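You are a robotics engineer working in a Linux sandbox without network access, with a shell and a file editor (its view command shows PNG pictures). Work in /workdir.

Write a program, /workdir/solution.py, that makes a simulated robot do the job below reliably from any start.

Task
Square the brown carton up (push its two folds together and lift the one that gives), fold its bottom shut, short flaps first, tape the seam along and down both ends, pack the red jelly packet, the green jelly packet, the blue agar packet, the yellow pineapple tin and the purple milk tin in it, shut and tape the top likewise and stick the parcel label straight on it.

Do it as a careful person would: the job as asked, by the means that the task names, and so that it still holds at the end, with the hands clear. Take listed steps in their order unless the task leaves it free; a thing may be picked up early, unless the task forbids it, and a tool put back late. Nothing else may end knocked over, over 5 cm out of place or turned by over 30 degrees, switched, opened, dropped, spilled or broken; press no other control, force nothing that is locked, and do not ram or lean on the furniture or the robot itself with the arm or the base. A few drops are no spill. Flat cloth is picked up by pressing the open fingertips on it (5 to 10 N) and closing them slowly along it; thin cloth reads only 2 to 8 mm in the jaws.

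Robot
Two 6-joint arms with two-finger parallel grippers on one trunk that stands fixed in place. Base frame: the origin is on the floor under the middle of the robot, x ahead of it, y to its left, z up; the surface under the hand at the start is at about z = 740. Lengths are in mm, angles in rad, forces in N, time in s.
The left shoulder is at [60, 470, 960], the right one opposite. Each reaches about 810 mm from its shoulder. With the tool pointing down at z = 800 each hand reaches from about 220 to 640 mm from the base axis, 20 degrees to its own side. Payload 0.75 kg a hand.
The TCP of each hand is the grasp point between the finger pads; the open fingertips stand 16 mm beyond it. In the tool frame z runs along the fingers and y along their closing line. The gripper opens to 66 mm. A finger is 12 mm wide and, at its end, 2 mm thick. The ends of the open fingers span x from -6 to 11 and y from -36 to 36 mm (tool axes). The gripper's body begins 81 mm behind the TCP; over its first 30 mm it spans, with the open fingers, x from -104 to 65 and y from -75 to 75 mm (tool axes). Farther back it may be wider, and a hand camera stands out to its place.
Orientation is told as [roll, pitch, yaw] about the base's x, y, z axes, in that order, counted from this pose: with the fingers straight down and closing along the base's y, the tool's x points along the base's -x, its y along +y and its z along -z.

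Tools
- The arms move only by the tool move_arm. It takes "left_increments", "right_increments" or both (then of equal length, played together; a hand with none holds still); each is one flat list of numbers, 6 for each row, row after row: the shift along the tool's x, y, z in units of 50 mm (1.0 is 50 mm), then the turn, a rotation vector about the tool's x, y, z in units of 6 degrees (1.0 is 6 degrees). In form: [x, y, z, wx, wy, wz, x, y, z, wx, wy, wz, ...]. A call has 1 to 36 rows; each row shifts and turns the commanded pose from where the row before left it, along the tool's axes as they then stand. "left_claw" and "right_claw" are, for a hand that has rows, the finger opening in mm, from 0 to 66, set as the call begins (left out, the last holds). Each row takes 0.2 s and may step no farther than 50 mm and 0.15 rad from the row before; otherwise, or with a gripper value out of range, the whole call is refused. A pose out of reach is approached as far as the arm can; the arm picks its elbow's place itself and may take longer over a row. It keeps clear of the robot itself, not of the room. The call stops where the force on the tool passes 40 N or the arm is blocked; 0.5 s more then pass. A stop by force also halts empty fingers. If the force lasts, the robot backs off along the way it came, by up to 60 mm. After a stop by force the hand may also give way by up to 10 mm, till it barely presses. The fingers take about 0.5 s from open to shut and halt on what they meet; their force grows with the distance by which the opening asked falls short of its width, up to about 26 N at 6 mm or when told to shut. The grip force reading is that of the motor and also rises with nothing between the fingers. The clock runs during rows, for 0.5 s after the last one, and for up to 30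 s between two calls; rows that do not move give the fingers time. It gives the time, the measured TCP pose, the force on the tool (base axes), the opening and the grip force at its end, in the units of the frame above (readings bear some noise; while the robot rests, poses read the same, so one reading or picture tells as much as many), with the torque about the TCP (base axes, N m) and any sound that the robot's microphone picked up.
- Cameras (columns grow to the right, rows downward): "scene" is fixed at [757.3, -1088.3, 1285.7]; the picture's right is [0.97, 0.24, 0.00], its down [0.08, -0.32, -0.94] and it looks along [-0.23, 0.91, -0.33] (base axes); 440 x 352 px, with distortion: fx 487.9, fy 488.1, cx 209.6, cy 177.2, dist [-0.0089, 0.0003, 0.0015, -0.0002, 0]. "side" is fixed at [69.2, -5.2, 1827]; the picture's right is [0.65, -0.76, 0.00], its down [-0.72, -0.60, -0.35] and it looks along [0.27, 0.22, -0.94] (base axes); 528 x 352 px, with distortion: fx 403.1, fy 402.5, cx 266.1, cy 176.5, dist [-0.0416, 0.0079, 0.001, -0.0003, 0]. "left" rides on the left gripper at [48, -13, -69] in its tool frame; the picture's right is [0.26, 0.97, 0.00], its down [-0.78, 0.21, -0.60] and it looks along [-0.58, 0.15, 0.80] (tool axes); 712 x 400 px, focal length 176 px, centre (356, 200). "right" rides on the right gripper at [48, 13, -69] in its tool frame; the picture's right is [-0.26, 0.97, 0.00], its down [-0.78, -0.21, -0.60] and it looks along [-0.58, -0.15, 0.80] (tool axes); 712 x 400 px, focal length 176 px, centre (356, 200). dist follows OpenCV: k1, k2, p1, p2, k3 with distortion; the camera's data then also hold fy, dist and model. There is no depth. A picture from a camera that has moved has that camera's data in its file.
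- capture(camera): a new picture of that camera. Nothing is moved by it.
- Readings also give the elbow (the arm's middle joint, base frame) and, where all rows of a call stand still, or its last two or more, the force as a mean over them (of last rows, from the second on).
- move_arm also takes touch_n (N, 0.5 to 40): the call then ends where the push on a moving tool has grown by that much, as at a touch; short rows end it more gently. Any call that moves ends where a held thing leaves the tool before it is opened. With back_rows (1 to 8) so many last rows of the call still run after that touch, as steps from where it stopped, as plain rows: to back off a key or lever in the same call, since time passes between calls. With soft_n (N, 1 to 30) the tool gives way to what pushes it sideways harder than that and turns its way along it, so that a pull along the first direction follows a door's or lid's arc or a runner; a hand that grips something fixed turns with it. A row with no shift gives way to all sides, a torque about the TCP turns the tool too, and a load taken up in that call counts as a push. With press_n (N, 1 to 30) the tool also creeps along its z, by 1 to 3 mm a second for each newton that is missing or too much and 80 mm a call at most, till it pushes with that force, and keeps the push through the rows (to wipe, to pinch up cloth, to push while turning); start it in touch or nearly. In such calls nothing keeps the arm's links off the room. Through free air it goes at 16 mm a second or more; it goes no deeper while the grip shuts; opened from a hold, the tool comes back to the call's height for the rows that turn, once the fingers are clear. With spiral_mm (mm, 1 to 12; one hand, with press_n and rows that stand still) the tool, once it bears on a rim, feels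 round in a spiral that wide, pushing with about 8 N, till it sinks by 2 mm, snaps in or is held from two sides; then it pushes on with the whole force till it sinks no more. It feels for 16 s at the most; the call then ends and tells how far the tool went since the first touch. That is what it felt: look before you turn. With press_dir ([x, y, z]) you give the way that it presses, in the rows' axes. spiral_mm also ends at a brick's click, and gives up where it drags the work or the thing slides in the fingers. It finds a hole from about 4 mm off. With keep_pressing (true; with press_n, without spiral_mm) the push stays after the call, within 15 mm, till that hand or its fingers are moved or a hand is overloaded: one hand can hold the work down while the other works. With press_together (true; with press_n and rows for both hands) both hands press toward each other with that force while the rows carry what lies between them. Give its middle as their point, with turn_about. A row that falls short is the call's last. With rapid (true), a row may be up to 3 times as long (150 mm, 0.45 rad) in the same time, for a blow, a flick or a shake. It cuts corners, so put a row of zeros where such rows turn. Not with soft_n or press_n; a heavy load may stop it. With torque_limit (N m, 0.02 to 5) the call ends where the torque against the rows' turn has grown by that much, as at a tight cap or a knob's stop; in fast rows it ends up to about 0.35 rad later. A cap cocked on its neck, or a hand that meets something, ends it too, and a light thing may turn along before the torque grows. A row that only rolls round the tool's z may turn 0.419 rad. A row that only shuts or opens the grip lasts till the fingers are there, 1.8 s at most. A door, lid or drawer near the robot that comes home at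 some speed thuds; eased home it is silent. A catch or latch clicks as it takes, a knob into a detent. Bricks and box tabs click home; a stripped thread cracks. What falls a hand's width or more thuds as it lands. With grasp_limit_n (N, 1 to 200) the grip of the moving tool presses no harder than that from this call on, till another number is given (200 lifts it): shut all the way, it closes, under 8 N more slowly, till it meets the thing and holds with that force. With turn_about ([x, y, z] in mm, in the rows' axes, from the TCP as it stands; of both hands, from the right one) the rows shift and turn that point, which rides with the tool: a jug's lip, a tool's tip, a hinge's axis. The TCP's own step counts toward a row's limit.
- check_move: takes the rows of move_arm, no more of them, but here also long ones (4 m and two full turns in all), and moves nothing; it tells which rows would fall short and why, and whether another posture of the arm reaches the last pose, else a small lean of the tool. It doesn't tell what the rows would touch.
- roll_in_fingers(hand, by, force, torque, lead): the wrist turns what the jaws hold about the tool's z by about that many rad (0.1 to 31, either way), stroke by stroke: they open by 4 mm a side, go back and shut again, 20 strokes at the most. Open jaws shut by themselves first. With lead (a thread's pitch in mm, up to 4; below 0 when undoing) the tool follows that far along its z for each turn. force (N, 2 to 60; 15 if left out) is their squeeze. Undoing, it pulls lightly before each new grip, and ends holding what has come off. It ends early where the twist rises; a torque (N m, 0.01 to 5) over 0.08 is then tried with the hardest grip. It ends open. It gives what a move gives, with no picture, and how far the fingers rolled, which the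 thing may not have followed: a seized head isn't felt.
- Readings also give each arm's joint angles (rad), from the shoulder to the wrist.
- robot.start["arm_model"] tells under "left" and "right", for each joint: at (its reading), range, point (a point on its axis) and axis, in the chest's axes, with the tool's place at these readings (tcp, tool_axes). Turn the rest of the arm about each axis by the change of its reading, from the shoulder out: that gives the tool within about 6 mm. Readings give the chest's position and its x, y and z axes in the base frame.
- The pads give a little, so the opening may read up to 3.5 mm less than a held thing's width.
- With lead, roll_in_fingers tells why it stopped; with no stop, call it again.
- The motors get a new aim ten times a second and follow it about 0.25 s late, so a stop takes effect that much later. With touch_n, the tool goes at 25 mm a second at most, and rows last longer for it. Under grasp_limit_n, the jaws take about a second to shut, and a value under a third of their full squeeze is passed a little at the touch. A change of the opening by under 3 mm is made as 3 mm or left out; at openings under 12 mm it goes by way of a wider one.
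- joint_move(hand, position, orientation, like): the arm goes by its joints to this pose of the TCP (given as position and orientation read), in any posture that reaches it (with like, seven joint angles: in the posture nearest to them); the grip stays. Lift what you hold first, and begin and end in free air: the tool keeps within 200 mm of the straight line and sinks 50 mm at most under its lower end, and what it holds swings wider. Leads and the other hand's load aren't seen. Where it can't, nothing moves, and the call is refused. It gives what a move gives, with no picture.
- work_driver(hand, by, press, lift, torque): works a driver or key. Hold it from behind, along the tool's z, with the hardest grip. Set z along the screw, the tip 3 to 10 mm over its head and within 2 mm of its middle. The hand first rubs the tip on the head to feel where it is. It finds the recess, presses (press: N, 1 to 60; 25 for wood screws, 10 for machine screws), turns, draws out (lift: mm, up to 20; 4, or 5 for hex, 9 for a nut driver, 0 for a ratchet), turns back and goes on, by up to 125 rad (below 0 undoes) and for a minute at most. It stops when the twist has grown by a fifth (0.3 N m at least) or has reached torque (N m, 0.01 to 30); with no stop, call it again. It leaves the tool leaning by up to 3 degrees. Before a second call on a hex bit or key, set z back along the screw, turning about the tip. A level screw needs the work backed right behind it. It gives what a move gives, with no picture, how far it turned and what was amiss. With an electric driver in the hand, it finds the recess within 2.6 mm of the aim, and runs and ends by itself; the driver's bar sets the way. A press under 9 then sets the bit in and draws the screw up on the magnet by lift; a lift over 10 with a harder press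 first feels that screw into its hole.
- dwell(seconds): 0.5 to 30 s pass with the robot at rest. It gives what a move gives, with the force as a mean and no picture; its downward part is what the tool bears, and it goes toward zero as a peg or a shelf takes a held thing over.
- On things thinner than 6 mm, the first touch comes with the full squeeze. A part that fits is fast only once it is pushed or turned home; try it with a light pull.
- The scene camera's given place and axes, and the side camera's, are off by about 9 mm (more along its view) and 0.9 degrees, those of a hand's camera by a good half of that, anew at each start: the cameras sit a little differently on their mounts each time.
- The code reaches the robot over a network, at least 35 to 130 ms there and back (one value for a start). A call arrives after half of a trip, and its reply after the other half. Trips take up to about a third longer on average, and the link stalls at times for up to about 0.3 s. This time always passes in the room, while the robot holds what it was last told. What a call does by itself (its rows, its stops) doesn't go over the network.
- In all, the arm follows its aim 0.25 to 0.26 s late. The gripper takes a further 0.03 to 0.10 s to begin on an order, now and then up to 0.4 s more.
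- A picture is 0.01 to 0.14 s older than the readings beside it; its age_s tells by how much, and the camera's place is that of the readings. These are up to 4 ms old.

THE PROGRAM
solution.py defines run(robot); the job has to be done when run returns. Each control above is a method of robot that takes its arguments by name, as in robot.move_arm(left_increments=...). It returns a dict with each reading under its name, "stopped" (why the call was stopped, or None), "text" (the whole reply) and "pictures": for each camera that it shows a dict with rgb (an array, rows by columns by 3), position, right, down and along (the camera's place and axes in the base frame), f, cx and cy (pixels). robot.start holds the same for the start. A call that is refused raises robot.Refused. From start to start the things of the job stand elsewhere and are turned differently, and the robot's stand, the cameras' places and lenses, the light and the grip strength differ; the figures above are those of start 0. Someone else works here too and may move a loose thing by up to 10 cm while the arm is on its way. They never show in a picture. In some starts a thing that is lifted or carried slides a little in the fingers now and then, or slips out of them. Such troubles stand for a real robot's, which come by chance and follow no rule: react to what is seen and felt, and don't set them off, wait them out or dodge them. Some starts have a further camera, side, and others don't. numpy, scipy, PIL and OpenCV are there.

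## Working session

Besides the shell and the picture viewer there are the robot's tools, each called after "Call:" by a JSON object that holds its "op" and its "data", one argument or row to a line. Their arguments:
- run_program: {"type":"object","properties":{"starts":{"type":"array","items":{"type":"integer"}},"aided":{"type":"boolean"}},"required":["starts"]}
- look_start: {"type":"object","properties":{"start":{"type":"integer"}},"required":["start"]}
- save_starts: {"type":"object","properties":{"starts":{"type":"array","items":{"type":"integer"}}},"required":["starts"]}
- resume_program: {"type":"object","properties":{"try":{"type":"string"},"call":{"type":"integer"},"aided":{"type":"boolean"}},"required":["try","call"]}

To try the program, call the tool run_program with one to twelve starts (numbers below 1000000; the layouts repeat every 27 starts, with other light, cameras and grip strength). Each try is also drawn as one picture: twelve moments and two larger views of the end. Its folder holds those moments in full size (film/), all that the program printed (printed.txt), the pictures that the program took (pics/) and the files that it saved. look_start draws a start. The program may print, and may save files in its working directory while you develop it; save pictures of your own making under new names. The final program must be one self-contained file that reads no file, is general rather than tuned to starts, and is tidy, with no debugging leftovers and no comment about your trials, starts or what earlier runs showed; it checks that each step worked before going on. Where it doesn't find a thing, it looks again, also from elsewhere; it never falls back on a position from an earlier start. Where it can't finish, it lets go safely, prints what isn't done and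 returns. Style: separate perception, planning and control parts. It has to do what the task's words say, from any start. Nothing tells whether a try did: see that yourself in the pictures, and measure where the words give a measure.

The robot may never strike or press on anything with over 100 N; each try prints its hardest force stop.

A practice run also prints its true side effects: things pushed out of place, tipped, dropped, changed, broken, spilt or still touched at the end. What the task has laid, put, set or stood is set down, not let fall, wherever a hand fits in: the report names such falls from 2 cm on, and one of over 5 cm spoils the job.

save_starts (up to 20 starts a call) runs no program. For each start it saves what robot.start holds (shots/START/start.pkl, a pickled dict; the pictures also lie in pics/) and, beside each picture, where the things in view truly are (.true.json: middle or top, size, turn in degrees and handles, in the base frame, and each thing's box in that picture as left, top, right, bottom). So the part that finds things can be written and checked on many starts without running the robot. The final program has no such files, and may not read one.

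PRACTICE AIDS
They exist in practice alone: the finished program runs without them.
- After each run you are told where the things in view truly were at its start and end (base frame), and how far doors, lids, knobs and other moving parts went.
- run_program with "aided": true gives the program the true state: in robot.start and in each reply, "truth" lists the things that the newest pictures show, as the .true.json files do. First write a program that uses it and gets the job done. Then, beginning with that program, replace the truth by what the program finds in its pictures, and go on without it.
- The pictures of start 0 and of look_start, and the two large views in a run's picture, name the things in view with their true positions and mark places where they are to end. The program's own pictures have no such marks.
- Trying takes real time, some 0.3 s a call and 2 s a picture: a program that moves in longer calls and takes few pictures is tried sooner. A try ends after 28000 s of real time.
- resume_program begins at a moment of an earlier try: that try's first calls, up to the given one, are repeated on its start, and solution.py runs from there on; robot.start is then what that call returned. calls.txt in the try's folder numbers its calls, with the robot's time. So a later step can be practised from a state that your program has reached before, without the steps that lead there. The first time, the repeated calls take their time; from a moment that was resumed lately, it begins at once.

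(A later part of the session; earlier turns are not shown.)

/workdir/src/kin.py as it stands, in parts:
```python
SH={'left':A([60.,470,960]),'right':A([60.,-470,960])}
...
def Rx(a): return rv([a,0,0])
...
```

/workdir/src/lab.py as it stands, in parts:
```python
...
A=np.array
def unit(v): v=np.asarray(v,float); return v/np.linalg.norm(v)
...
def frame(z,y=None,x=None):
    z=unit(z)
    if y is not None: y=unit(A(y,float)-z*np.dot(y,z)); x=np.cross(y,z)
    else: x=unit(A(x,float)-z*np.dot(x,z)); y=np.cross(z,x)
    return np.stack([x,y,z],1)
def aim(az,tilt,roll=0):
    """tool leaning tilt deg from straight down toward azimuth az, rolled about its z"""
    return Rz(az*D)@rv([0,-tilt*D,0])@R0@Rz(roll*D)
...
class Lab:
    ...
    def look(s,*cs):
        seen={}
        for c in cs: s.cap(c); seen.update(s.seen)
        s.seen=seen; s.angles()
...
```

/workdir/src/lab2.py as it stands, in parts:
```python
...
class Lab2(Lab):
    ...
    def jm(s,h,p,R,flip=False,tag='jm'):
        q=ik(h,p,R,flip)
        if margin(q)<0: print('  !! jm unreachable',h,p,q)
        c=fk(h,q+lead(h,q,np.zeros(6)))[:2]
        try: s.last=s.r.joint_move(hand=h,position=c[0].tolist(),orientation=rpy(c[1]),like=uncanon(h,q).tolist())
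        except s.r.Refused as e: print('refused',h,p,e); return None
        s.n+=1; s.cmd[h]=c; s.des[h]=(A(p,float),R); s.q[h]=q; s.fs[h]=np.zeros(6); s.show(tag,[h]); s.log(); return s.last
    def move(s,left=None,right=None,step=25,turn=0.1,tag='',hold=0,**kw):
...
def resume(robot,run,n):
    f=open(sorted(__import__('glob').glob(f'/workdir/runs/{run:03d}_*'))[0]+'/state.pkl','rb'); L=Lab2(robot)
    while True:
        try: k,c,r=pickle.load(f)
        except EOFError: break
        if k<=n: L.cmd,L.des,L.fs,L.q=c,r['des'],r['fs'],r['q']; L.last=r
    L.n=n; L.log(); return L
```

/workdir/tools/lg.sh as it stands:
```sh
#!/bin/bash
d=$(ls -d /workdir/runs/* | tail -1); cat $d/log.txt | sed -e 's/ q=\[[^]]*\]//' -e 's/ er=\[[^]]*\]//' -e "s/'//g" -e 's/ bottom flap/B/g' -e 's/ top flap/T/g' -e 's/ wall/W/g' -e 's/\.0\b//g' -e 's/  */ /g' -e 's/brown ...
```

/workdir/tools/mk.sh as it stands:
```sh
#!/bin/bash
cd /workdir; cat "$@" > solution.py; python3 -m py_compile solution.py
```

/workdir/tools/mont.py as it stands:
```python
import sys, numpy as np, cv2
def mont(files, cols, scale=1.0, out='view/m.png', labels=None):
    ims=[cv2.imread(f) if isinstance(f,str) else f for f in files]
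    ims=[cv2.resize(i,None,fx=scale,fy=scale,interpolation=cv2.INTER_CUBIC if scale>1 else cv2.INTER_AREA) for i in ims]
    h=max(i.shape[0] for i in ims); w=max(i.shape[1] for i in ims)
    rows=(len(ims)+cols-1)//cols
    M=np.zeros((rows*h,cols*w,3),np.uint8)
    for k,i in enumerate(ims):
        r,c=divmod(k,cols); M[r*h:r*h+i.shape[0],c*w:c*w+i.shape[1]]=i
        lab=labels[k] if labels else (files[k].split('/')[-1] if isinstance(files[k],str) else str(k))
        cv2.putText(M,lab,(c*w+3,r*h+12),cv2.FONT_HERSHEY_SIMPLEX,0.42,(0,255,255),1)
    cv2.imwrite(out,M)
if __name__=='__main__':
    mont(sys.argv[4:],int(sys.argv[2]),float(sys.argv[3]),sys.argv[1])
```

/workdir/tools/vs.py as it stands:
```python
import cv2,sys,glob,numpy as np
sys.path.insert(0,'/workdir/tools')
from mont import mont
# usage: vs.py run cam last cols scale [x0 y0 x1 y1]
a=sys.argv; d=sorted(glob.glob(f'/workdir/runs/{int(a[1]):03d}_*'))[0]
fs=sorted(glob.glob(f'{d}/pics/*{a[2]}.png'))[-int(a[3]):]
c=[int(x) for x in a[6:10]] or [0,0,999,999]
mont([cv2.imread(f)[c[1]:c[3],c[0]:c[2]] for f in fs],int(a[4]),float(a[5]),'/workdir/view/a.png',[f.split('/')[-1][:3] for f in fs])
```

Call:
{"op": "resume_program", "data": {
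  "try": "015_start7",
  "call": 26,
  "aided": true
}}

```text
start 7: the program ran to its end; ended at 53 s after 26 calls; force stops 1, the hardest at 40 N; side effects: none; picture: runs/016_start7/film.png
truly, at the start (base frame, mm): brown carton middle [440.0, -13.0, 742.0], turned -96.0 degrees; red jelly packet middle [299.0, 198.0, 755.0], turned -99.0 degrees; brown carton inside top [401.0, -9.0, 818.0], turned -96.0 degrees; green jelly packet middle [414.0, 221.0, 755.0], turned -92.0 degrees; blue agar packet middle [407.0, 323.0, 752.0], turned -88.0 degrees; yellow pineapple tin middle [320.0, 332.0, 758.0], turned -97.0 degrees; purple milk tin middle [369.0, -496.0, 757.0], turned -90.0 degrees; parcel label middle [583.0, 287.0, 815.0], turned -105.0 degrees; brown carton back bottom flap middle [341.0, -153.0, 751.0], turned to 0.0 degrees (shut 90.0, open 0.0); brown carton front bottom flap middle [357.0, -4.0, 742.0], turned to 0.0 degrees (shut 90.0, open 0.0); brown carton left bottom flap middle [364.0, 26.0, 748.0], turned to 0.0 degrees (shut 90.0, open 0.0); brown carton back wall middle [425.0, -162.0, 751.0], turned to 178.0 degrees (shut 90.0, open 0.0); brown carton right bottom flap middle [342.0, -183.0, 744.0], turned to -0.0 degrees (shut 90.0, open 0.0); brown carton left wall middle [444.0, 17.0, 748.0], turned to 2.0 degrees (shut 90.0, open 0.0); brown carton right wall middle [421.0, -192.0, 744.0], turned to 2.0 degrees (shut 90.0, open 0.0); brown carton back top flap middle [508.0, -171.0, 751.0], turned to 0.0 degrees (shut 90.0, open 0.0)
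truly, at the end (base frame, mm): brown carton middle [506.0, 126.0, 763.0], turned -103.0 degrees; red jelly packet middle [299.0, 198.0, 755.0], turned -99.0 degrees; brown carton inside top [464.0, 119.0, 838.0], turned -103.0 degrees; green jelly packet middle [414.0, 222.0, 755.0], turned -92.0 degrees; blue agar packet middle [407.0, 323.0, 752.0], turned -88.0 degrees; yellow pineapple tin middle [320.0, 332.0, 758.0], turned -97.0 degrees; purple milk tin middle [369.0, -496.0, 757.0], turned -90.0 degrees; parcel label middle [583.0, 287.0, 815.0], turned -105.0 degrees; brown carton left bottom flap middle [436.0, 177.0, 819.0], turned to 0.0 degrees (shut 90.0, open 0.0); brown carton left wall middle [514.0, 160.0, 819.0], turned to 36.2 degrees (shut 90.0, open 0.0); brown carton left top flap middle [592.0, 142.0, 819.0], turned to 0.0 degrees (shut 90.0, open 0.0); brown carton front bottom flap middle [425.0, 144.0, 764.0], turned to 1.3 degrees (shut 90.0, open 0.0); brown carton right wall middle [468.0, -42.0, 773.0], turned to 36.2 degrees (shut 90.0, open 0.0); brown carton back wall middle [476.0, -8.0, 829.0], turned to 143.8 degrees (shut 90.0, open 0.0); brown carton right bottom flap middle [391.0, -24.0, 774.0], turned to 1.0 degrees (shut 90.0, open 0.0); label feeder middle [608.0, 280.0, 777.0], turned -105.0 degrees
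truly, parts that move: brown carton back bottom flap turns from 90 (shut) to 0 (open) degrees: 0 at the start, 0 to 0 on the way, 0 at the end; brown carton front bottom flap turns from 90 (shut) to 0 (open) degrees: 0 at the start, 0 to 1.3 on the way, 1.3 at the end; brown carton left bottom flap turns from 90 (shut) to 0 (open) degrees: 0 at the start, 0 to 0 on the way, 0 at the end; brown carton back wall turns from 90 (shut) to 0 (open) degrees: 178 at the start, 80.9 to 178 on the way, 143.8 at the end; brown carton right bottom flap turns from 90 (shut) to 0 (open) degrees: -0 at the start, -0 to 3 on the way, 1 at the end; brown carton left wall turns from 90 (shut) to 0 (open) degrees: 2 at the start, 2 to 99.1 on the way, 36.2 at the end; brown carton right wall turns from 90 (shut) to 0 (open) degrees: 2 at the start, 2 to 99.1 on the way, 36.2 at the end; brown carton back top flap turns from 90 (shut) to 0 (open) degrees: 0 at the start, 0 to 0 on the way, 0 at the end
```

```bash
cd /workdir; tools/lg.sh; python3 tools/vs.py 16 scene 13 5 1 100 20 380 260
```

```text
#27 r p=[ 432 -123 874] e=[ 2.9 -3. 0.9] F=[ 8 6 -2] g=56/0 
 {frontT: 1.3, rightW: 93.8} [(C, [444, -7, 748], -96, 2)]
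#29 l p=[455 122 758] e=[ 1.3 2.5 -1.5] F=[ 8 -5 -8] g=56/0 
 {frontT: 1.3, rightW: 89.2} [(C, [443, 3, 747], -95, 2)]
#31 l p=[458 140 778] e=[ 1.9 3.5 -2.3] F=[ 9 -2 -8] g=56/0 
#31 r p=[ 432 -107 870] e=[ 1.9 -2.6 0.2] F=[-7 -8 1] g=56/0 
 {frontT: 1.3, rightW: 93.9} [(C, [445, 23, 756], -95, 7)]
#33 l p=[461 188 898] e=[ 0.5 2.2 -2.5] F=[ 0 0 -6] g=56/0 
 {rightW: 82.9} [(C, [452, 95, 823], -95, 39)]
#35 r p=[438 -81 860] e=[ 4.6 -6.1 -0.1] F=[-7 -9 4] g=56/0 
 {rightW: 93.8} [(C, [455, 105, 815], -95, 45)]
#37 r p=[453 -69 856] e=[ 17. -18.4 13.4] F=[-15 -24 20] g=57/3 
 {rightW: 94.9} [(C, [464, 117, 819], -94, 48)]
#39 r p=[459 -70 848] e=[ 20.2 -42.8 37. ] F=[ 8 6 -1] g=56/0 stopped in row 3 (right hand): the force on the tool passed its limit at 40 N (the reading
 {rightW: 91.5} [(C, [469, 123, 820], -93, 49)]
#41 r p=[489 -61 802] e=[ 49.7 -44.7 18.1] F=[ -9 -30 10] g=56/0 
 {rightW: 76.8} [(C, [491, 156, 828], -90, 55)]
#43 r p=[489 -62 776] e=[ 49.4 -49.4 11.1] F=[-10 -31 7] g=56/0 
 {rightW: 67.6} [(C, [494, 160, 830], -91, 57)]
#45 r p=[465 -36 841] e=[ 26.1 -13.5 21.8] F=[11 4 -2] g=58/0 
 {rightB: 3, rightW: 94.3} [(C, [491, 153, 829], -94, 55)]
#47 r p=[438 -60 881] e=[ 2.8 3. 15.5] F=[ 7 5 -4] g=58/0 
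 {rightB: 1.4, rightW: 98.8} [(C, [469, 115, 831], -94, 46)]
#49 r p=[ 428 -118 907] e=[ 0.2 5.4 16.7] F=[ 8 6 -1] g=58/0 
 {frontB: 1.2, rightW: 40} [(C, [502, 116, 790], -101, 28)]
#51 r p=[ 421 -188 896] e=[-0.4 6. 14.5] F=[ 7 4 -2] g=58/0 
 {frontB: 1.3, rightB: 1, rightW: 36.2} [(C, [506, 126, 763], -103, 12)]
```

View /workdir/view/a.png

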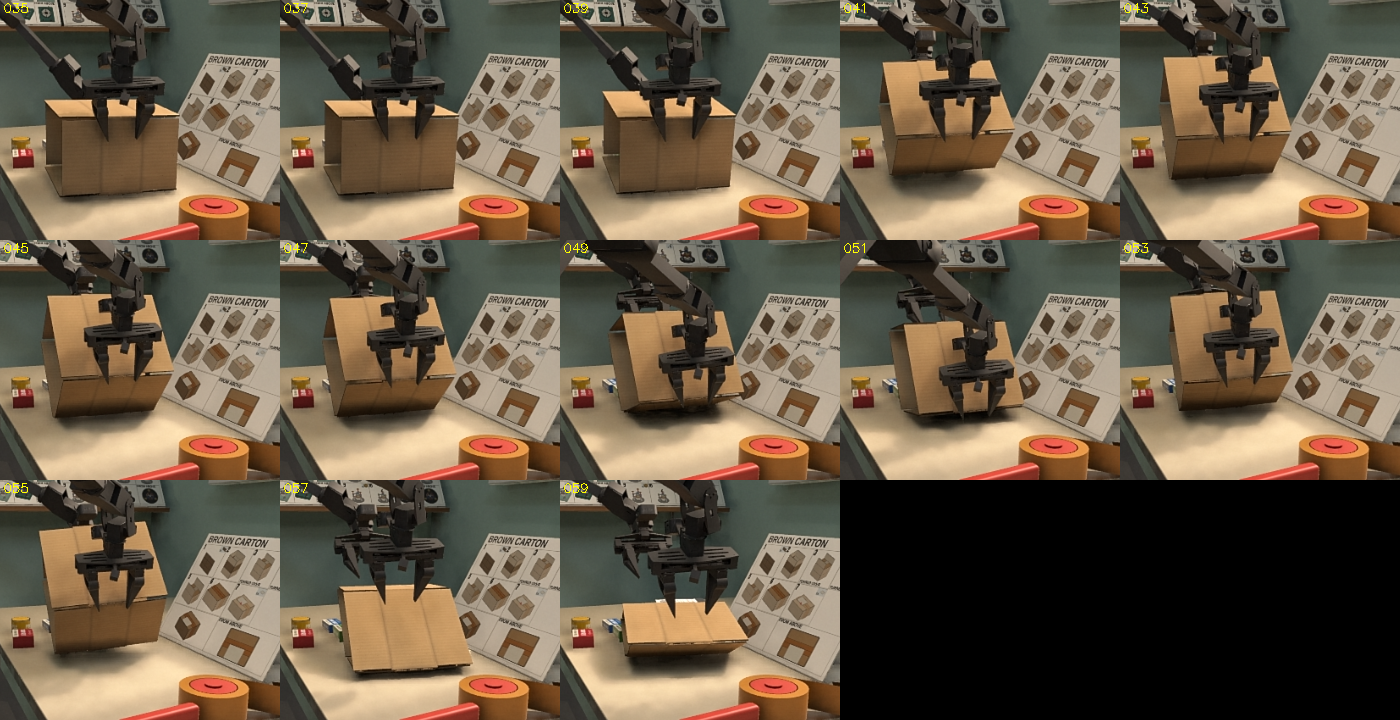

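```bash
cd /workdir; cat > exp/e6.py <<'E'
def run(robot):
    L=Lab2(robot)
    yaw=-96.; O=A([440,-13,740.]); U=A([np.cos(yaw*D),np.sin(yaw*D),0]); W=A([0,0,1.]); V=np.cross(W,U)
    P=lambda u,v,w: O+u*U+v*V+w*W
    def lt(u,w,tilt):
        R=aim(yaw,tilt); return (P(u,0,w)-R@A([-6,0,16])+W*17*np.sin(tilt*D),R)
    def rt(u,w,tilt,g=66):
        R=aim(yaw+180,tilt,90); s=np.sign(R[:,1]@U); return (P(u,0,w)-R@A([2,s*g/2,16]),R)
    L.jm('left',*lt(-120,120,15)); L.jm('right',*rt(262,120,20))
    L.move(left=[lt(-120,20,15),lt(-120,2,15)],right=[rt(264,20,20),rt(264,2,20)],step=15,left_claw=56)
    L.look('scene','right')
    L.move(left=lt(-95,2,15),right=rt(245,2,20),step=4); L.look('scene')
    L.move(left=[lt(-95,2,15+k*5) for k in range(1,7)],right=[rt(-105+348*np.cos(k*3.5*D),2+348*np.sin(k*3.5*D),20) for k in range(1,7)],step=8); L.look('scene')
    for ul,ur,w in ((-85,205,122),(-75,190,124),(-65,175,126),(-60,156,126)):
        L.move(left=lt(ul,2,45),right=rt(ur,w,20),step=5); L.look('scene')
    L.look('right')
    L.move(right=rt(150,118,20),step=4); L.look('scene')
    L.move(left=lt(-80,3,45),step=4); L.look('scene')
E
tools/mk.sh src/lab.py src/kin.py src/lab2.py exp/e6.py
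```

```text
(no output)
```

Call:
{"op": "run_program", "data": {
  "starts": [7],
  "aided": true
}}

```text
start 7: the program ran to its end; ended at 23 s after 22 calls; force stops 0; side effects: pc carton is still touched; pc carton back is still touched; pc carton left is still touched; pc carton right is still touched; picture: runs/017_start7/film.png
truly, at the start (base frame, mm): brown carton middle [440.0, -13.0, 742.0], turned -96.0 degrees; red jelly packet middle [299.0, 198.0, 755.0], turned -99.0 degrees; brown carton inside top [401.0, -9.0, 818.0], turned -96.0 degrees; green jelly packet middle [414.0, 221.0, 755.0], turned -92.0 degrees; blue agar packet middle [407.0, 323.0, 752.0], turned -88.0 degrees; yellow pineapple tin middle [320.0, 332.0, 758.0], turned -97.0 degrees; purple milk tin middle [369.0, -496.0, 757.0], turned -90.0 degrees; parcel label middle [583.0, 287.0, 815.0], turned -105.0 degrees; brown carton back bottom flap middle [341.0, -153.0, 751.0], turned to 0.0 degrees (shut 90.0, open 0.0); brown carton front bottom flap middle [357.0, -4.0, 742.0], turned to 0.0 degrees (shut 90.0, open 0.0); brown carton left bottom flap middle [364.0, 26.0, 748.0], turned to 0.0 degrees (shut 90.0, open 0.0); brown carton back wall middle [425.0, -162.0, 751.0], turned to 178.0 degrees (shut 90.0, open 0.0); brown carton right bottom flap middle [342.0, -183.0, 744.0], turned to -0.0 degrees (shut 90.0, open 0.0); brown carton left wall middle [444.0, 17.0, 748.0], turned to 2.0 degrees (shut 90.0, open 0.0); brown carton right wall middle [421.0, -192.0, 744.0], turned to 2.0 degrees (shut 90.0, open 0.0); brown carton back top flap middle [508.0, -171.0, 751.0], turned to 0.0 degrees (shut 90.0, open 0.0)
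truly, at the end (base frame, mm): brown carton middle [452.0, -4.0, 803.0], turned -92.0 degrees; red jelly packet middle [299.0, 198.0, 755.0], turned -99.0 degrees; brown carton inside top [417.0, 39.0, 869.0], turned -92.0 degrees; green jelly packet middle [414.0, 221.0, 755.0], turned -92.0 degrees; blue agar packet middle [407.0, 323.0, 752.0], turned -88.0 degrees; yellow pineapple tin middle [320.0, 332.0, 758.0], turned -97.0 degrees; purple milk tin middle [369.0, -496.0, 757.0], turned -90.0 degrees; parcel label middle [583.0, 287.0, 815.0], turned -105.0 degrees; brown carton right wall middle [445.0, -155.0, 901.0], turned to 2.0 degrees (shut 90.0, open 0.0); brown carton back wall middle [447.0, -126.0, 891.0], turned to 178.0 degrees (shut 90.0, open 0.0); brown carton right top flap middle [525.0, -160.0, 899.0], turned to 0.0 degrees (shut 90.0, open 0.0); brown carton left wall middle [453.0, 25.0, 792.0], turned to 2.0 degrees (shut 90.0, open 0.0); brown carton back top flap middle [531.0, -131.0, 888.0], turned to 0.0 degrees (shut 90.0, open 0.0); brown carton right bottom flap middle [366.0, -150.0, 904.0], turned to -0.0 degrees (shut 90.0, open 0.0); brown carton back bottom flap middle [363.0, -121.0, 893.0], turned to 0.0 degrees (shut 90.0, open 0.0); brown carton left top flap middle [533.0, 20.0, 790.0], turned to 0.0 degrees (shut 90.0, open 0.0)
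truly, parts that move: brown carton back bottom flap turns from 90 (shut) to 0 (open) degrees: 0 at the start, 0 to 0 on the way, 0 at the end; brown carton front bottom flap turns from 90 (shut) to 0 (open) degrees: 0 at the start, 0 to 0 on the way, 0 at the end; brown carton left bottom flap turns from 90 (shut) to 0 (open) degrees: 0 at the start, 0 to 0 on the way, 0 at the end; brown carton back wall turns from 90 (shut) to 0 (open) degrees: 178 at the start, 178 to 178 on the way, 178 at the end; brown carton right bottom flap turns from 90 (shut) to 0 (open) degrees: -0 at the start, -0 to -0 on the way, -0 at the end; brown carton left wall turns from 90 (shut) to 0 (open) degrees: 2 at the start, 2 to 2 on the way, 2 at the end; brown carton right wall turns from 90 (shut) to 0 (open) degrees: 2 at the start, 2 to 2 on the way, 2 at the end; brown carton back top flap turns from 90 (shut) to 0 (open) degrees: 0 at the start, 0 to 0 on the way, 0 at the end
```

```bash
cd /workdir; tools/lg.sh; python3 tools/vs.py 17 scene 9 5 1 100 20 380 260
```

```text
#1 jm l p=[451 116 884] e=[-2.4 -0. 5.3] F=[-8 5 1] g=66/0 
#2 jm r p=[ 418 -248 882] e=[ 0.6 0.2 -4. ] F=[ 8 3 -2] g=66/0 
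#3 l p=[452 116 760] e=[-1.1 -0.7 -0.2] F=[ 1 -1 2] g=56/0 
#3 r p=[ 416 -251 767] e=[-1.1 -0.5 -0.9] F=[-2 -2 8] g=66/0 
 {rightW: 2} [(C, [440, -13, 742], -96, 0), (G, [460, -365, 769], 10, 0)]
#6 l p=[455 98 758] e=[ 3.6 6.8 -2. ] F=[-9 9 2] g=56/1 
#6 r p=[ 421 -238 768] e=[ 2.2 -6.5 -0.8] F=[-7 -6 5] g=66/0 
 {rightW: 2} [(C, [438, -11, 742], -95, 0)]
#8 l p=[455 103 758] e=[ 3.2 6.1 -3.2] F=[2 0 0] g=56/0 
#8 r p=[ 425 -212 893] e=[ 3.1 -5.6 0.3] F=[ 1 -1 -5] g=66/0 
 {rightW: 2} [(C, [440, -7, 786], -95, 21)]
#10 l p=[457 98 757] e=[ 6.7 10.9 -4. ] F=[-5 7 4] g=56/0 
#10 r p=[ 428 -200 888] e=[ 5. -7.9 0.2] F=[-4 -5 1] g=66/0 
 {rightW: 2} [(C, [444, -10, 790], -94, 24)]
#12 l p=[451 81 758] e=[ 1.8 4. -3.3] F=[-6 6 3] g=56/0 
#12 r p=[ 427 -180 891] e=[ 2.5 -2.9 0.4] F=[-6 -5 1] g=66/0 
 {rightW: 2} [(C, [438, -22, 802], -94, 31)]
#14 l p=[455 79 757] e=[ 7. 12.3 -4.2] F=[-10 14 6] g=56/0 
#14 r p=[ 434 -174 894] e=[ 7.9 -11.6 2. ] F=[ -6 -10 4] g=66/0 
 {rightW: 2} [(C, [443, -21, 804], -94, 33)]
#16 l p=[459 80 757] e=[10.9 17.8 -3.9] F=[-13 18 9] g=56/0 
#16 r p=[ 450 -173 898] e=[ 21.2 -29.7 5.7] F=[-10 -21 11] g=66/0 
 {rightW: 2} [(C, [449, -20, 805], -92, 34)]
 {rightW: 2} [(C, [449, -20, 805], -92, 34)]
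#19 r p=[ 457 -173 896] e=[ 27.7 -36.3 11.5] F=[-11 -27 18] g=66/0 
 {rightW: 2} [(C, [453, -19, 805], -91, 33)]
#21 l p=[462 97 757] e=[11.9 15.2 -5.3] F=[10 0 -9] g=56/0 
 {rightW: 2} [(C, [452, -4, 803], -92, 32)]
```

View /workdir/view/a.png

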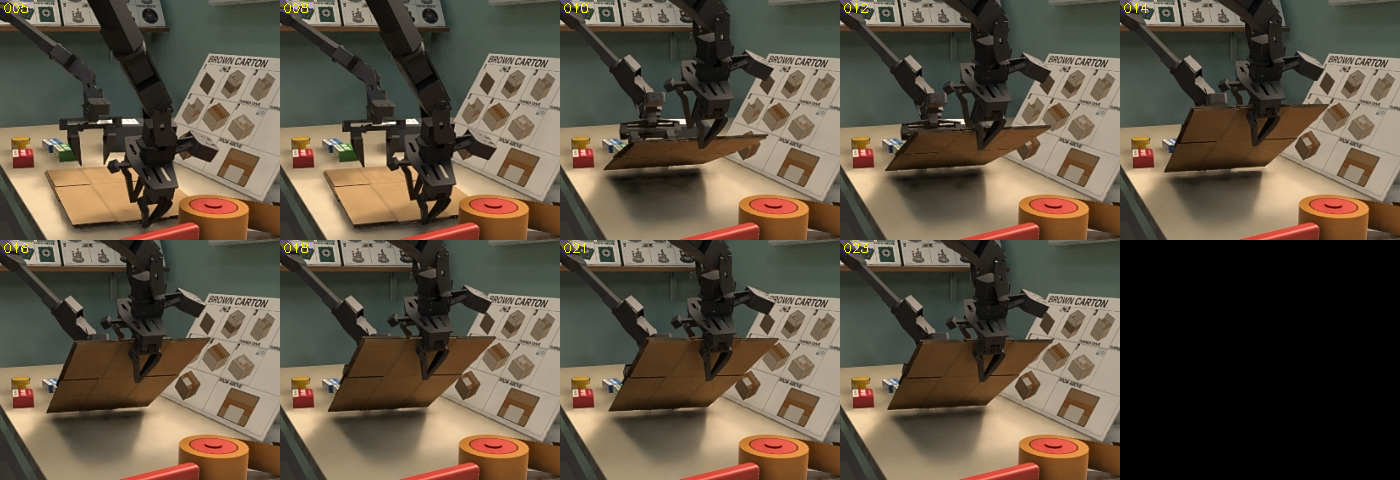

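```bash
cd /workdir; cat > exp/e7.py <<'E'
def run(robot):
    L=resume(robot,15,41)
    yaw=-95.; O=A([442,-11,740.]); U=A([np.cos(yaw*D),np.sin(yaw*D),0]); W=A([0,0,1.]); V=np.cross(W,U)
    P=lambda u,v,w: O+u*U+v*V+w*W
    def lt(u,w,tilt):
        R=aim(yaw,tilt); return (P(u,0,w)-R@A([-6,0,16])+W*17*np.sin(tilt*D),R)
    def rt(u,w,tilt,back=0):
        R=aim(yaw+180,tilt,90); return (P(u,0,w)-R@A([2,0,2+back]),R)
    L.move(right=[rt(260,170,20),rt(218,103,45,50)],right_claw=30)
    L.move(right=rt(218,103,45),step=8); L.look('scene')
    for th,s in ((55,20),(70,45),(85,70),(90,75)):
        t=th*D
        L.move(left=lt(-103+s,2,45),right=rt(105+s+150*np.cos(t),150*np.sin(t)+2,45),step=6); L.look('scene')
    L.move(right=rt(172,142,45),step=4); L.look('scene')
    L.move(left=lt(-60,3,45),step=6); L.look('scene')
    L.move(left=[lt(-80,40,45),lt(-190,200,45)]); L.look('scene')
    for th,r,tl in ((110,142,40),(135,142,30),(160,142,25),(176,142,25)):
        t=th*D
        L.move(right=rt(180+r*np.cos(t),r*np.sin(t)+4,tl),step=8); L.look('scene')
    L.move(right=[rt(180+r*np.cos(th*D),r*np.sin(th*D)+8,tl) for th,r,tl in ((150,150,25),(120,150,35),(95,152,45),(75,160,45))],step=10); L.look('scene')
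    L.move(right=rt(260,200,45)); L.look('scene')
E
tools/mk.sh src/lab.py src/kin.py src/lab2.py exp/e7.py; tail -2 runs/015_start7/calls.txt
```

```text
40 58.7 s dwell
41 58.9 s capture
```

Call:
{"op": "resume_program", "data": {
  "try": "015_start7",
  "call": 41,
  "aided": true
}}

```text
start 7: the program ran to its end; ended at 98 s after 29 calls; force stops 2, the hardest at 40 N; side effects: none; picture: runs/018_start7/film.png
truly, at the start (base frame, mm): brown carton middle [440.0, -13.0, 742.0], turned -96.0 degrees; red jelly packet middle [299.0, 198.0, 755.0], turned -99.0 degrees; brown carton inside top [401.0, -9.0, 818.0], turned -96.0 degrees; green jelly packet middle [414.0, 221.0, 755.0], turned -92.0 degrees; blue agar packet middle [407.0, 323.0, 752.0], turned -88.0 degrees; yellow pineapple tin middle [320.0, 332.0, 758.0], turned -97.0 degrees; purple milk tin middle [369.0, -496.0, 757.0], turned -90.0 degrees; parcel label middle [583.0, 287.0, 815.0], turned -105.0 degrees; brown carton back bottom flap middle [341.0, -153.0, 751.0], turned to 0.0 degrees (shut 90.0, open 0.0); brown carton front bottom flap middle [357.0, -4.0, 742.0], turned to 0.0 degrees (shut 90.0, open 0.0); brown carton left bottom flap middle [364.0, 26.0, 748.0], turned to 0.0 degrees (shut 90.0, open 0.0); brown carton back wall middle [425.0, -162.0, 751.0], turned to 178.0 degrees (shut 90.0, open 0.0); brown carton right bottom flap middle [342.0, -183.0, 744.0], turned to -0.0 degrees (shut 90.0, open 0.0); brown carton left wall middle [444.0, 17.0, 748.0], turned to 2.0 degrees (shut 90.0, open 0.0); brown carton right wall middle [421.0, -192.0, 744.0], turned to 2.0 degrees (shut 90.0, open 0.0); brown carton back top flap middle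 [508.0, -171.0, 751.0], turned to 0.0 degrees (shut 90.0, open 0.0)
truly, at the end (base frame, mm): brown carton middle [447.0, -65.0, 742.0], turned -95.0 degrees; red jelly packet middle [299.0, 198.0, 755.0], turned -99.0 degrees; green jelly packet middle [414.0, 221.0, 755.0], turned -92.0 degrees; blue agar packet middle [407.0, 323.0, 752.0], turned -88.0 degrees; yellow pineapple tin middle [320.0, 332.0, 758.0], turned -97.0 degrees; purple milk tin middle [369.0, -496.0, 757.0], turned -90.0 degrees; parcel label middle [583.0, 287.0, 815.0], turned -105.0 degrees; brown carton right wall middle [437.0, -169.0, 819.0], turned to 91.5 degrees (shut 90.0, open 0.0); brown carton right bottom flap middle [358.0, -161.0, 819.0], turned to -0.0 degrees (shut 90.0, open 0.0); brown carton right top flap middle [517.0, -176.0, 819.0], turned to -0.0 degrees (shut 90.0, open 0.0); red tape gun middle [460.0, -365.0, 769.0], turned 10.0 degrees; brown carton left wall middle [457.0, 44.0, 819.0], turned to 91.5 degrees (shut 90.0, open 0.0); brown carton back wall middle [448.0, -60.0, 895.0], turned to 88.5 degrees (shut 90.0, open 0.0); brown carton left bottom flap middle [378.0, 51.0, 819.0], turned to 0.0 degrees (shut 90.0, open 0.0); brown carton left top flap middle [537.0, 36.0, 819.0], turned to 0.0 degrees (shut 90.0, open 0.0); brown carton back bottom flap middle [364.0, -53.0, 895.0], turned to 0.0 degrees (shut 90.0, open 0.0)
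truly, parts that move: brown carton back bottom flap turns from 90 (shut) to 0 (open) degrees: 0 at the start, 0 to 0 on the way, 0 at the end; brown carton front bottom flap turns from 90 (shut) to 0 (open) degrees: 0 at the start, 0 to 0.1 on the way, 0.1 at the end; brown carton left bottom flap turns from 90 (shut) to 0 (open) degrees: 0 at the start, 0 to 0 on the way, 0 at the end; brown carton back wall turns from 90 (shut) to 0 (open) degrees: 178 at the start, 45 to 178 on the way, 88.5 at the end; brown carton right bottom flap turns from 90 (shut) to 0 (open) degrees: -0 at the start, -0 to -0 on the way, -0 at the end; brown carton left wall turns from 90 (shut) to 0 (open) degrees: 2 at the start, 2 to 135 on the way, 91.5 at the end; brown carton right wall turns from 90 (shut) to 0 (open) degrees: 2 at the start, 2 to 135 on the way, 91.5 at the end; brown carton back top flap turns from 90 (shut) to 0 (open) degrees: 0 at the start, 0 to 0 on the way, 0 at the end
```

```bash
cd /workdir; tools/lg.sh; python3 tools/vs.py 18 scene 14 5 1 100 20 380 260
```

```text
#42 r p=[ 422 -266 879] e=[ 0.2 -0.7 -0.6] F=[0 1 2] g=30/0 
#43 r p=[ 427 -231 845] e=[ 2. -1.1 0.8] F=[-5 -2 2] g=30/0 
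 {frontT: 1.2, rightW: 38.7} [(C, [443, -5, 742], -95, 0)]
#45 l p=[459 90 770] e=[8.2 2.3 9. ] F=[-6 7 9] g=56/0 
#45 r p=[ 428 -226 867] e=[ 2.8 -3.5 0.4] F=[ 0 0 -5] g=30/1 
 {frontT: 1.2, rightW: 43.6} [(C, [445, -14, 742], -96, 0)]
#47 l p=[464 72 771] e=[16.1 9.3 9.7] F=[-6 11 14] g=56/0 
#47 r p=[ 431 -221 884] e=[ 5. -7.8 -0.5] F=[ 2 -2 -7] g=30/1 
 {rightW: 45} [(C, [451, -35, 751], -95, 5)]
#49 l p=[473 58 773] e=[26.5 20.1 11.6] F=[-8 17 18] g=57/2 
#49 r p=[ 440 -217 895] e=[ 12.3 -17.2 2. ] F=[ 1 -8 -2] g=33/13 
 {rightW: 57} [(C, [459, -53, 750], -95, 5)]
#51 l p=[475 56 773] e=[29.2 23.1 12.3] F=[-8 20 19] g=57/2 
#51 r p=[ 443 -212 895] e=[ 14.9 -20.1 1.7] F=[ -5 -11 5] g=35/19 
 {rightW: 63.1} [(C, [461, -57, 747], -95, 3)]
#53 r p=[ 441 -186 898] e=[12.1 -2.5 15.1] F=[-4 -5 14] g=32/7 
 {rightW: 86.5} [(C, [454, -72, 742], -95, 0)]
#55 l p=[450 64 763] e=[1. 0. 0.5] F=[ 9 -7 -6] g=56/0 
 {rightW: 86.7} [(C, [454, -72, 742], -95, 0)]
#57 l p=[461 195 958] e=[ 1.1 0.9 -1.4] F=[ 1 0 -5] g=56/0 
 {frontT: 1.1, rightW: 86.9} [(C, [454, -72, 742], -95, 0)]
#59 r p=[ 443 -142 894] e=[11. 1.9 14.9] F=[-1 0 11] g=32/6 
 {frontT: 1.1, rightW: 105.9} [(C, [454, -72, 742], -95, 0)]
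#61 r p=[ 438 -111 862] e=[ 0.7 -19.7 16.2] F=[-1 0 1] g=30/1 stopped in row 5 (right hand): the held thing left the tool; the commanded pose is now the
 {frontT: 1.1, rightW: 133.1} [(C, [445, -95, 742], -95, 0)]
#63 r p=[469 -50 859] e=[29. 8.6 64.2] F=[1 2 2] g=30/0 stopped in row 11 (right hand): the force on the tool passed its limit at 40 N (the readin
 {frontT: 1.1, rightW: 135} [(C, [477, -36, 742], -95, 0)]
#65 r p=[474 -43 859] e=[ 33.8 7.4 103.1] F=[4 4 1] g=30/0 stopped in row 10 (right hand): the force on the tool passed its limit at 40 N (the readin
 {frontT: 1.1, rightW: 135} [(C, [482, -29, 742], -95, 0)]
#67 r p=[ 428 -232 913] e=[3.5 1.6 9.4] F=[ 6 3 -3] g=30/0 
 {rightW: 91.5} [(C, [447, -65, 742], -95, 0), (G, [460, -365, 769], 10, 0)]
#69 r p=[ 423 -271 948] e=[1.7 1. 6.8] F=[ 2 2 -4] g=30/0 
 {rightW: 91.5} [(C, [447, -65, 742], -95, 0), (G, [460, -365, 769], 10, 0)]
```

View /workdir/view/a.png

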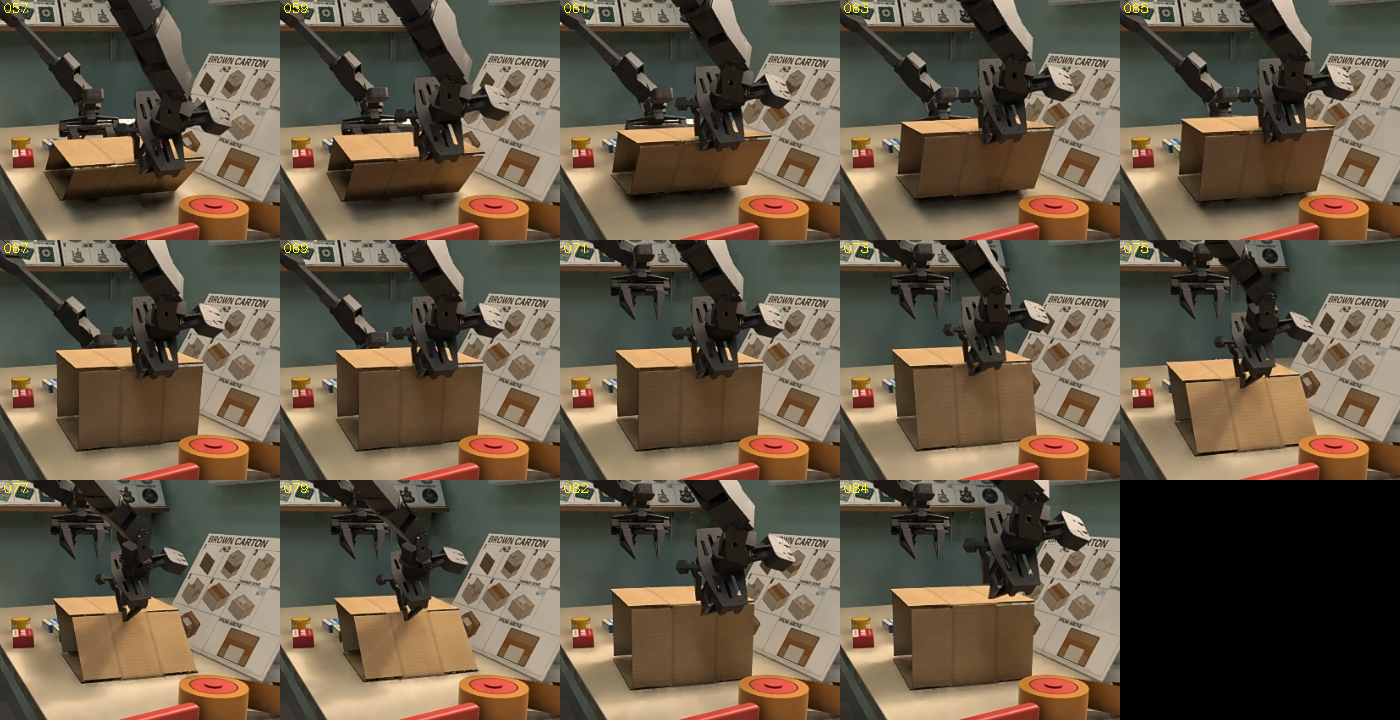

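```bash
cd /workdir; cat > exp/e8.py <<'E'
def run(robot):
    L=resume(robot,15,26)
    yaw=-96.; O=A([440,-13,740.]); U=A([np.cos(yaw*D),np.sin(yaw*D),0]); W=A([0,0,1.]); V=np.cross(W,U)
    P=lambda u,v,w: O+u*U+v*V+w*W
    def lt(u,w,tilt): R=aim(yaw,tilt); return (P(u,0,w)-R@A([-6,0,16]),R)
    def rt(u,w,tilt): R=aim(yaw+180,tilt); return (P(u,0,w)-R@A([-5,0,14]),R)
    for d in (8,18,30,40,46):
        L.move(left=lt(105-208*np.cos(d*D),12+208*np.sin(d*D),45+min(20,d)),right=rt(100,135,d*.7),step=8,tag=str(d)); L.look('scene')
    L.move(left=lt(-30,160,65),step=4); L.look('scene')
    for u,w in ((-60,140),(-80,115),(-95,90),(-105,70),(-115,60),(-135,60)):
        L.move(left=lt(u,w,60),right=rt(103,130,30),step=5); L.look('scene')
    L.move(right=rt(140,140,30)); L.look('scene')
E
tools/mk.sh src/lab.py src/kin.py src/lab2.py exp/e8.py
```

```text
(no output)
```

Call:
{"op": "resume_program", "data": {
  "try": "015_start7",
  "call": 26,
  "aided": true
}}

```text
start 7: the program ran to its end; ended at 50 s after 26 calls; force stops 0; side effects: none; picture: runs/019_start7/film.png
truly, at the start (base frame, mm): brown carton middle [440.0, -13.0, 742.0], turned -96.0 degrees; red jelly packet middle [299.0, 198.0, 755.0], turned -99.0 degrees; brown carton inside top [401.0, -9.0, 818.0], turned -96.0 degrees; green jelly packet middle [414.0, 221.0, 755.0], turned -92.0 degrees; blue agar packet middle [407.0, 323.0, 752.0], turned -88.0 degrees; yellow pineapple tin middle [320.0, 332.0, 758.0], turned -97.0 degrees; purple milk tin middle [369.0, -496.0, 757.0], turned -90.0 degrees; parcel label middle [583.0, 287.0, 815.0], turned -105.0 degrees; brown carton back bottom flap middle [341.0, -153.0, 751.0], turned to 0.0 degrees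 (shut 90.0, open 0.0); brown carton front bottom flap middle [357.0, -4.0, 742.0], turned to 0.0 degrees (shut 90.0, open 0.0); brown carton left bottom flap middle [364.0, 26.0, 748.0], turned to 0.0 degrees (shut 90.0, open 0.0); brown carton back wall middle [425.0, -162.0, 751.0], turned to 178.0 degrees (shut 90.0, open 0.0); brown carton right bottom flap middle [342.0, -183.0, 744.0], turned to -0.0 degrees (shut 90.0, open 0.0); brown carton left wall middle [444.0, 17.0, 748.0], turned to 2.0 degrees (shut 90.0, open 0.0); brown carton right wall middle [421.0, -192.0, 744.0], turned to 2.0 degrees (shut 90.0, open 0.0); brown carton back top flap middle [508.0, -171.0, 751.0], turned to 0.0 degrees (shut 90.0, open 0.0)
truly, at the end (base frame, mm): brown carton middle [443.0, 22.0, 742.0], turned -95.0 degrees; red jelly packet middle [299.0, 198.0, 755.0], turned -99.0 degrees; green jelly packet middle [414.0, 221.0, 755.0], turned -92.0 degrees; blue agar packet middle [407.0, 323.0, 752.0], turned -88.0 degrees; yellow pineapple tin middle [320.0, 332.0, 758.0], turned -97.0 degrees; purple milk tin middle [369.0, -496.0, 757.0], turned -90.0 degrees; parcel label middle [583.0, 287.0, 815.0], turned -105.0 degrees; brown carton left wall middle [452.0, 120.0, 818.0], turned to 83.4 degrees (shut 90.0, open 0.0); brown carton left top flap middle [532.0, 113.0, 818.0], turned to 0.0 degrees (shut 90.0, open 0.0); brown carton left bottom flap middle [373.0, 128.0, 818.0], turned to 0.0 degrees (shut 90.0, open 0.0); brown carton right wall middle [433.0, -92.0, 818.0], turned to 83.4 degrees (shut 90.0, open 0.0); brown carton right bottom flap middle [353.0, -85.0, 818.0], turned to -0.0 degrees (shut 90.0, open 0.0); brown carton right top flap middle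 [512.0, -100.0, 818.0], turned to -0.0 degrees (shut 90.0, open 0.0); brown carton front top flap middle [527.0, 15.0, 742.0], turned to 1.1 degrees (shut 90.0, open 0.0); brown carton front bottom flap middle [360.0, 30.0, 742.0], turned to -0.0 degrees (shut 90.0, open 0.0); brown carton back wall middle [442.0, 6.0, 894.0], turned to 96.6 degrees (shut 90.0, open 0.0)
truly, parts that move: brown carton back bottom flap turns from 90 (shut) to 0 (open) degrees: 0 at the start, 0 to 0 on the way, 0 at the end; brown carton front bottom flap turns from 90 (shut) to 0 (open) degrees: 0 at the start, 0 to 0 on the way, -0 at the end; brown carton left bottom flap turns from 90 (shut) to 0 (open) degrees: 0 at the start, 0 to 0 on the way, 0 at the end; brown carton back wall turns from 90 (shut) to 0 (open) degrees: 178 at the start, 45 to 178 on the way, 96.6 at the end; brown carton right bottom flap turns from 90 (shut) to 0 (open) degrees: -0 at the start, -0 to -0 on the way, -0 at the end; brown carton left wall turns from 90 (shut) to 0 (open) degrees: 2 at the start, 2 to 135 on the way, 83.4 at the end; brown carton right wall turns from 90 (shut) to 0 (open) degrees: 2 at the start, 2 to 135 on the way, 83.4 at the end; brown carton back top flap turns from 90 (shut) to 0 (open) degrees: 0 at the start, 0 to 0 on the way, 0 at the end
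```

```bash
cd /workdir; tools/lg.sh; python3 tools/vs.py 19 scene 13 5 1 100 20 380 260
```

```text
#27 8 l p=[454 108 783] e=[ 1.9 4. -2.4] F=[ 8 -4 -8] g=56/0 
#27 8 r p=[ 431 -121 889] e=[ 1.9 -2.1 0.9] F=[ 9 7 -2] g=56/0 
 {frontT: 1.3, rightW: 99.8} [(C, [441, -11, 769], -95, 5)]
#29 18 l p=[453 100 816] e=[ 1.9 3.9 -1.9] F=[ 8 -4 -8] g=56/0 
#29 18 r p=[ 430 -122 888] e=[ 1.4 -2.2 0.1] F=[ 8 6 -1] g=56/0 
 {frontT: 1.3, rightW: 108.7} [(C, [441, -16, 787], -96, 15)]
#31 30 l p=[453 83 856] e=[ 3. 4.6 -1.6] F=[ 1 0 -7] g=56/0 
#31 30 r p=[ 430 -125 886] e=[ 1.9 -2.8 0. ] F=[ 8 5 -2] g=56/0 
 {frontT: 1.2, rightW: 120.9} [(C, [442, -20, 797], -95, 32)]
#33 40 l p=[450 62 886] e=[ 2.2 3.9 -0.5] F=[ 2 1 -7] g=56/0 
#33 40 r p=[ 430 -126 884] e=[ 1.5 -3.1 -0.6] F=[ 8 4 -3] g=56/0 
 {frontT: 1.2, rightW: 130.7} [(C, [441, -29, 812], -95, 43)]
#35 46 l p=[451 48 902] e=[ 5. 5. -0.5] F=[ 1 3 -6] g=56/0 
#35 46 r p=[ 430 -129 884] e=[ 1.9 -4.5 -0.4] F=[ 8 3 -3] g=56/0 
 {rightW: 135} [(C, [441, -35, 820], -96, 49)]
#37 l p=[456 46 901] e=[11.3 11.7 -0.1] F=[-7 11 4] g=56/0 
 {rightW: 135} [(C, [446, -39, 820], -96, 48)]
#39 l p=[449 65 882] e=[ 0.6 1.6 -0.8] F=[ 9 -4 -4] g=56/0 
#39 r p=[ 430 -128 881] e=[ 2. -1.5 1.2] F=[-3 -3 2] g=56/0 
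 {frontT: 1.2, rightW: 128.7} [(C, [439, -29, 809], -95, 41)]
#41 l p=[450 85 857] e=[ 0.4 1.3 -0.6] F=[1 0 2] g=56/0 
#41 r p=[ 430 -128 881] e=[ 1.8 -1.3 1. ] F=[-2 -3 2] g=56/0 
 {frontT: 1.2, rightW: 119.3} [(C, [440, -18, 797], -95, 32)]
#43 l p=[451 99 832] e=[-0.3 0.8 -1.3] F=[ 0 -2 2] g=56/0 
#43 r p=[ 430 -128 880] e=[ 1.6 -1. 0.8] F=[-5 -3 1] g=56/0 
 {frontT: 1.2, rightW: 111} [(C, [440, -10, 784], -95, 24)]
#45 l p=[452 108 812] e=[-0.4 0.3 -1.1] F=[ 1 -1 2] g=56/0 
#45 r p=[ 430 -128 880] e=[ 1.6 -0.8 0.8] F=[-3 -4 1] g=56/0 
 {frontT: 1.2, rightW: 104.4} [(C, [441, -5, 775], -95, 18)]
#47 l p=[453 119 801] e=[-0.8 0.5 -1.6] F=[ 1 -1 2] g=56/0 
#47 r p=[ 430 -127 880] e=[ 1.5 -0.6 0.8] F=[-3 -3 1] g=56/0 
 {frontT: 1.2, rightW: 98.3} [(C, [442, 4, 769], -95, 15)]
#49 l p=[456 138 804] e=[0.1 0.1 1.4] F=[ 8 -4 -7] g=56/0 
#49 r p=[ 429 -126 880] e=[1. 0.2 0.9] F=[-4 -2 0] g=56/0 
 {frontT: 1.1, rightW: 83.5} [(C, [443, 22, 742], -95, 0)]
#51 r p=[ 424 -163 890] e=[-0.5 0.8 0.8] F=[ 7 5 -2] g=56/0 
 {frontT: 1.1, rightW: 83.4} [(C, [443, 22, 742], -95, 0)]
```

View /workdir/view/a.png

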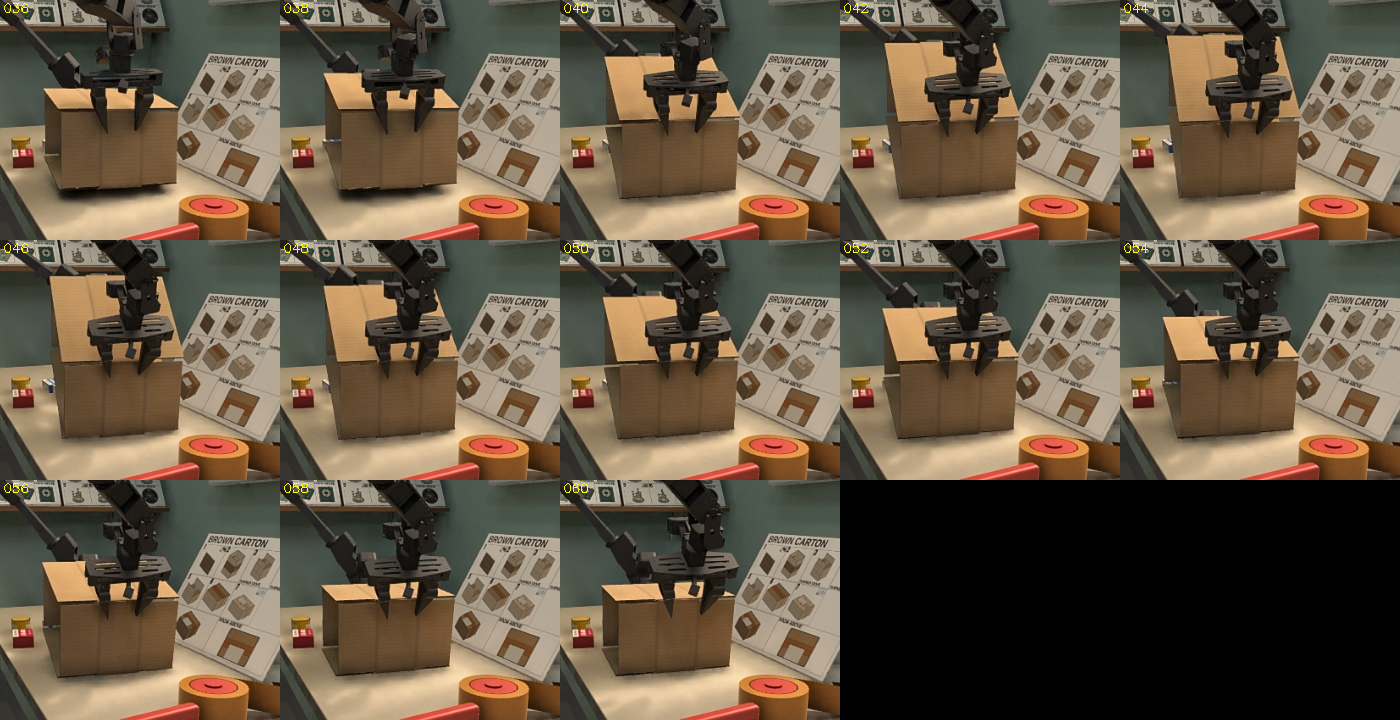

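```bash
cd /workdir; cat > exp/t1.py <<'E'
Z=A([0,0,1.])
def box(yaw): U=A([np.cos(yaw*D),np.sin(yaw*D),0]); return np.stack([U,np.cross(Z,U),Z],1)
def run(robot):
    L=resume(robot,19,52)
    B=box(-95); C=A([443,22,740.])+B@A([9,0,78]); k=48*D
    def hands(C,B,ang,half):
        out={}
        for h,s in (('left',1),('right',-1)):
            m=Rx(-ang*D)@unit([0,1,-1]); z=A([s*np.cos(k),0,0])+m*np.sin(k); x=A([-s*np.sin(k),0,0])+m*np.cos(k)
            R=B@frame(z,x=x); out[h]=(C+B@A([-s*half,0,0])-R@A([-6,0,16]),R)
        return out
    def path(P): return {h:[p[h] for p in P] for h in SH}
    L.move(**path([hands(C+Z*40,B,0,150),hands(C,B,0,130)]),left_claw=56,right_claw=56); L.look('scene')
    L.move(**hands(C,B,0,93),step=6); L.look('scene')
    C2=A([410,20,740+121.]); B2=box(-90)
    L.move(**hands(C+Z*40,B,0,93),step=10); L.look('scene')
    L.move(**path([hands(C+Z*40+(C2+Z*30-C-Z*40)*min(1,a/45),box(-95+a/18),a,93) for a in (15,30,45)]),step=12); L.look('scene')
    L.move(**path([hands(C2+Z*30,box(-95+a/18),a,93) for a in (60,75,90)]),step=12); L.look('scene')
    L.move(**hands(C2+Z*2,B2,90,93),step=6); L.look('scene')
    L.move(**hands(C2+Z*2,B2,90,135),step=6); L.look('scene')
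    def ft(s,u,z,tilt): R=aim(-90*s,tilt); return (A([410,20+s*u,z])-R@A([0,0,16]),R)
    L.move(left=ft(1,140,950,25),right=ft(-1,140,950,25),left_claw=30,right_claw=30); L.look('scene')
    for ph,r in ((30,50),(60,45),(90,40),(115,36),(135,34)):
        L.move(**{h:ft(s,106-r*np.sin(ph*D),905+r*np.cos(ph*D),20) for h,s in (('left',1),('right',-1))},step=8,tag=str(ph)); L.look('scene')
    L.move(left=ft(1,100,1000,20),right=ft(-1,100,1000,20),step=10); L.look('scene','left','right')
E
tools/mk.sh src/lab.py src/kin.py src/lab2.py exp/t1.py; tail -1 runs/019_start7/calls.txt
```

```text
52 50.0 s capture
```

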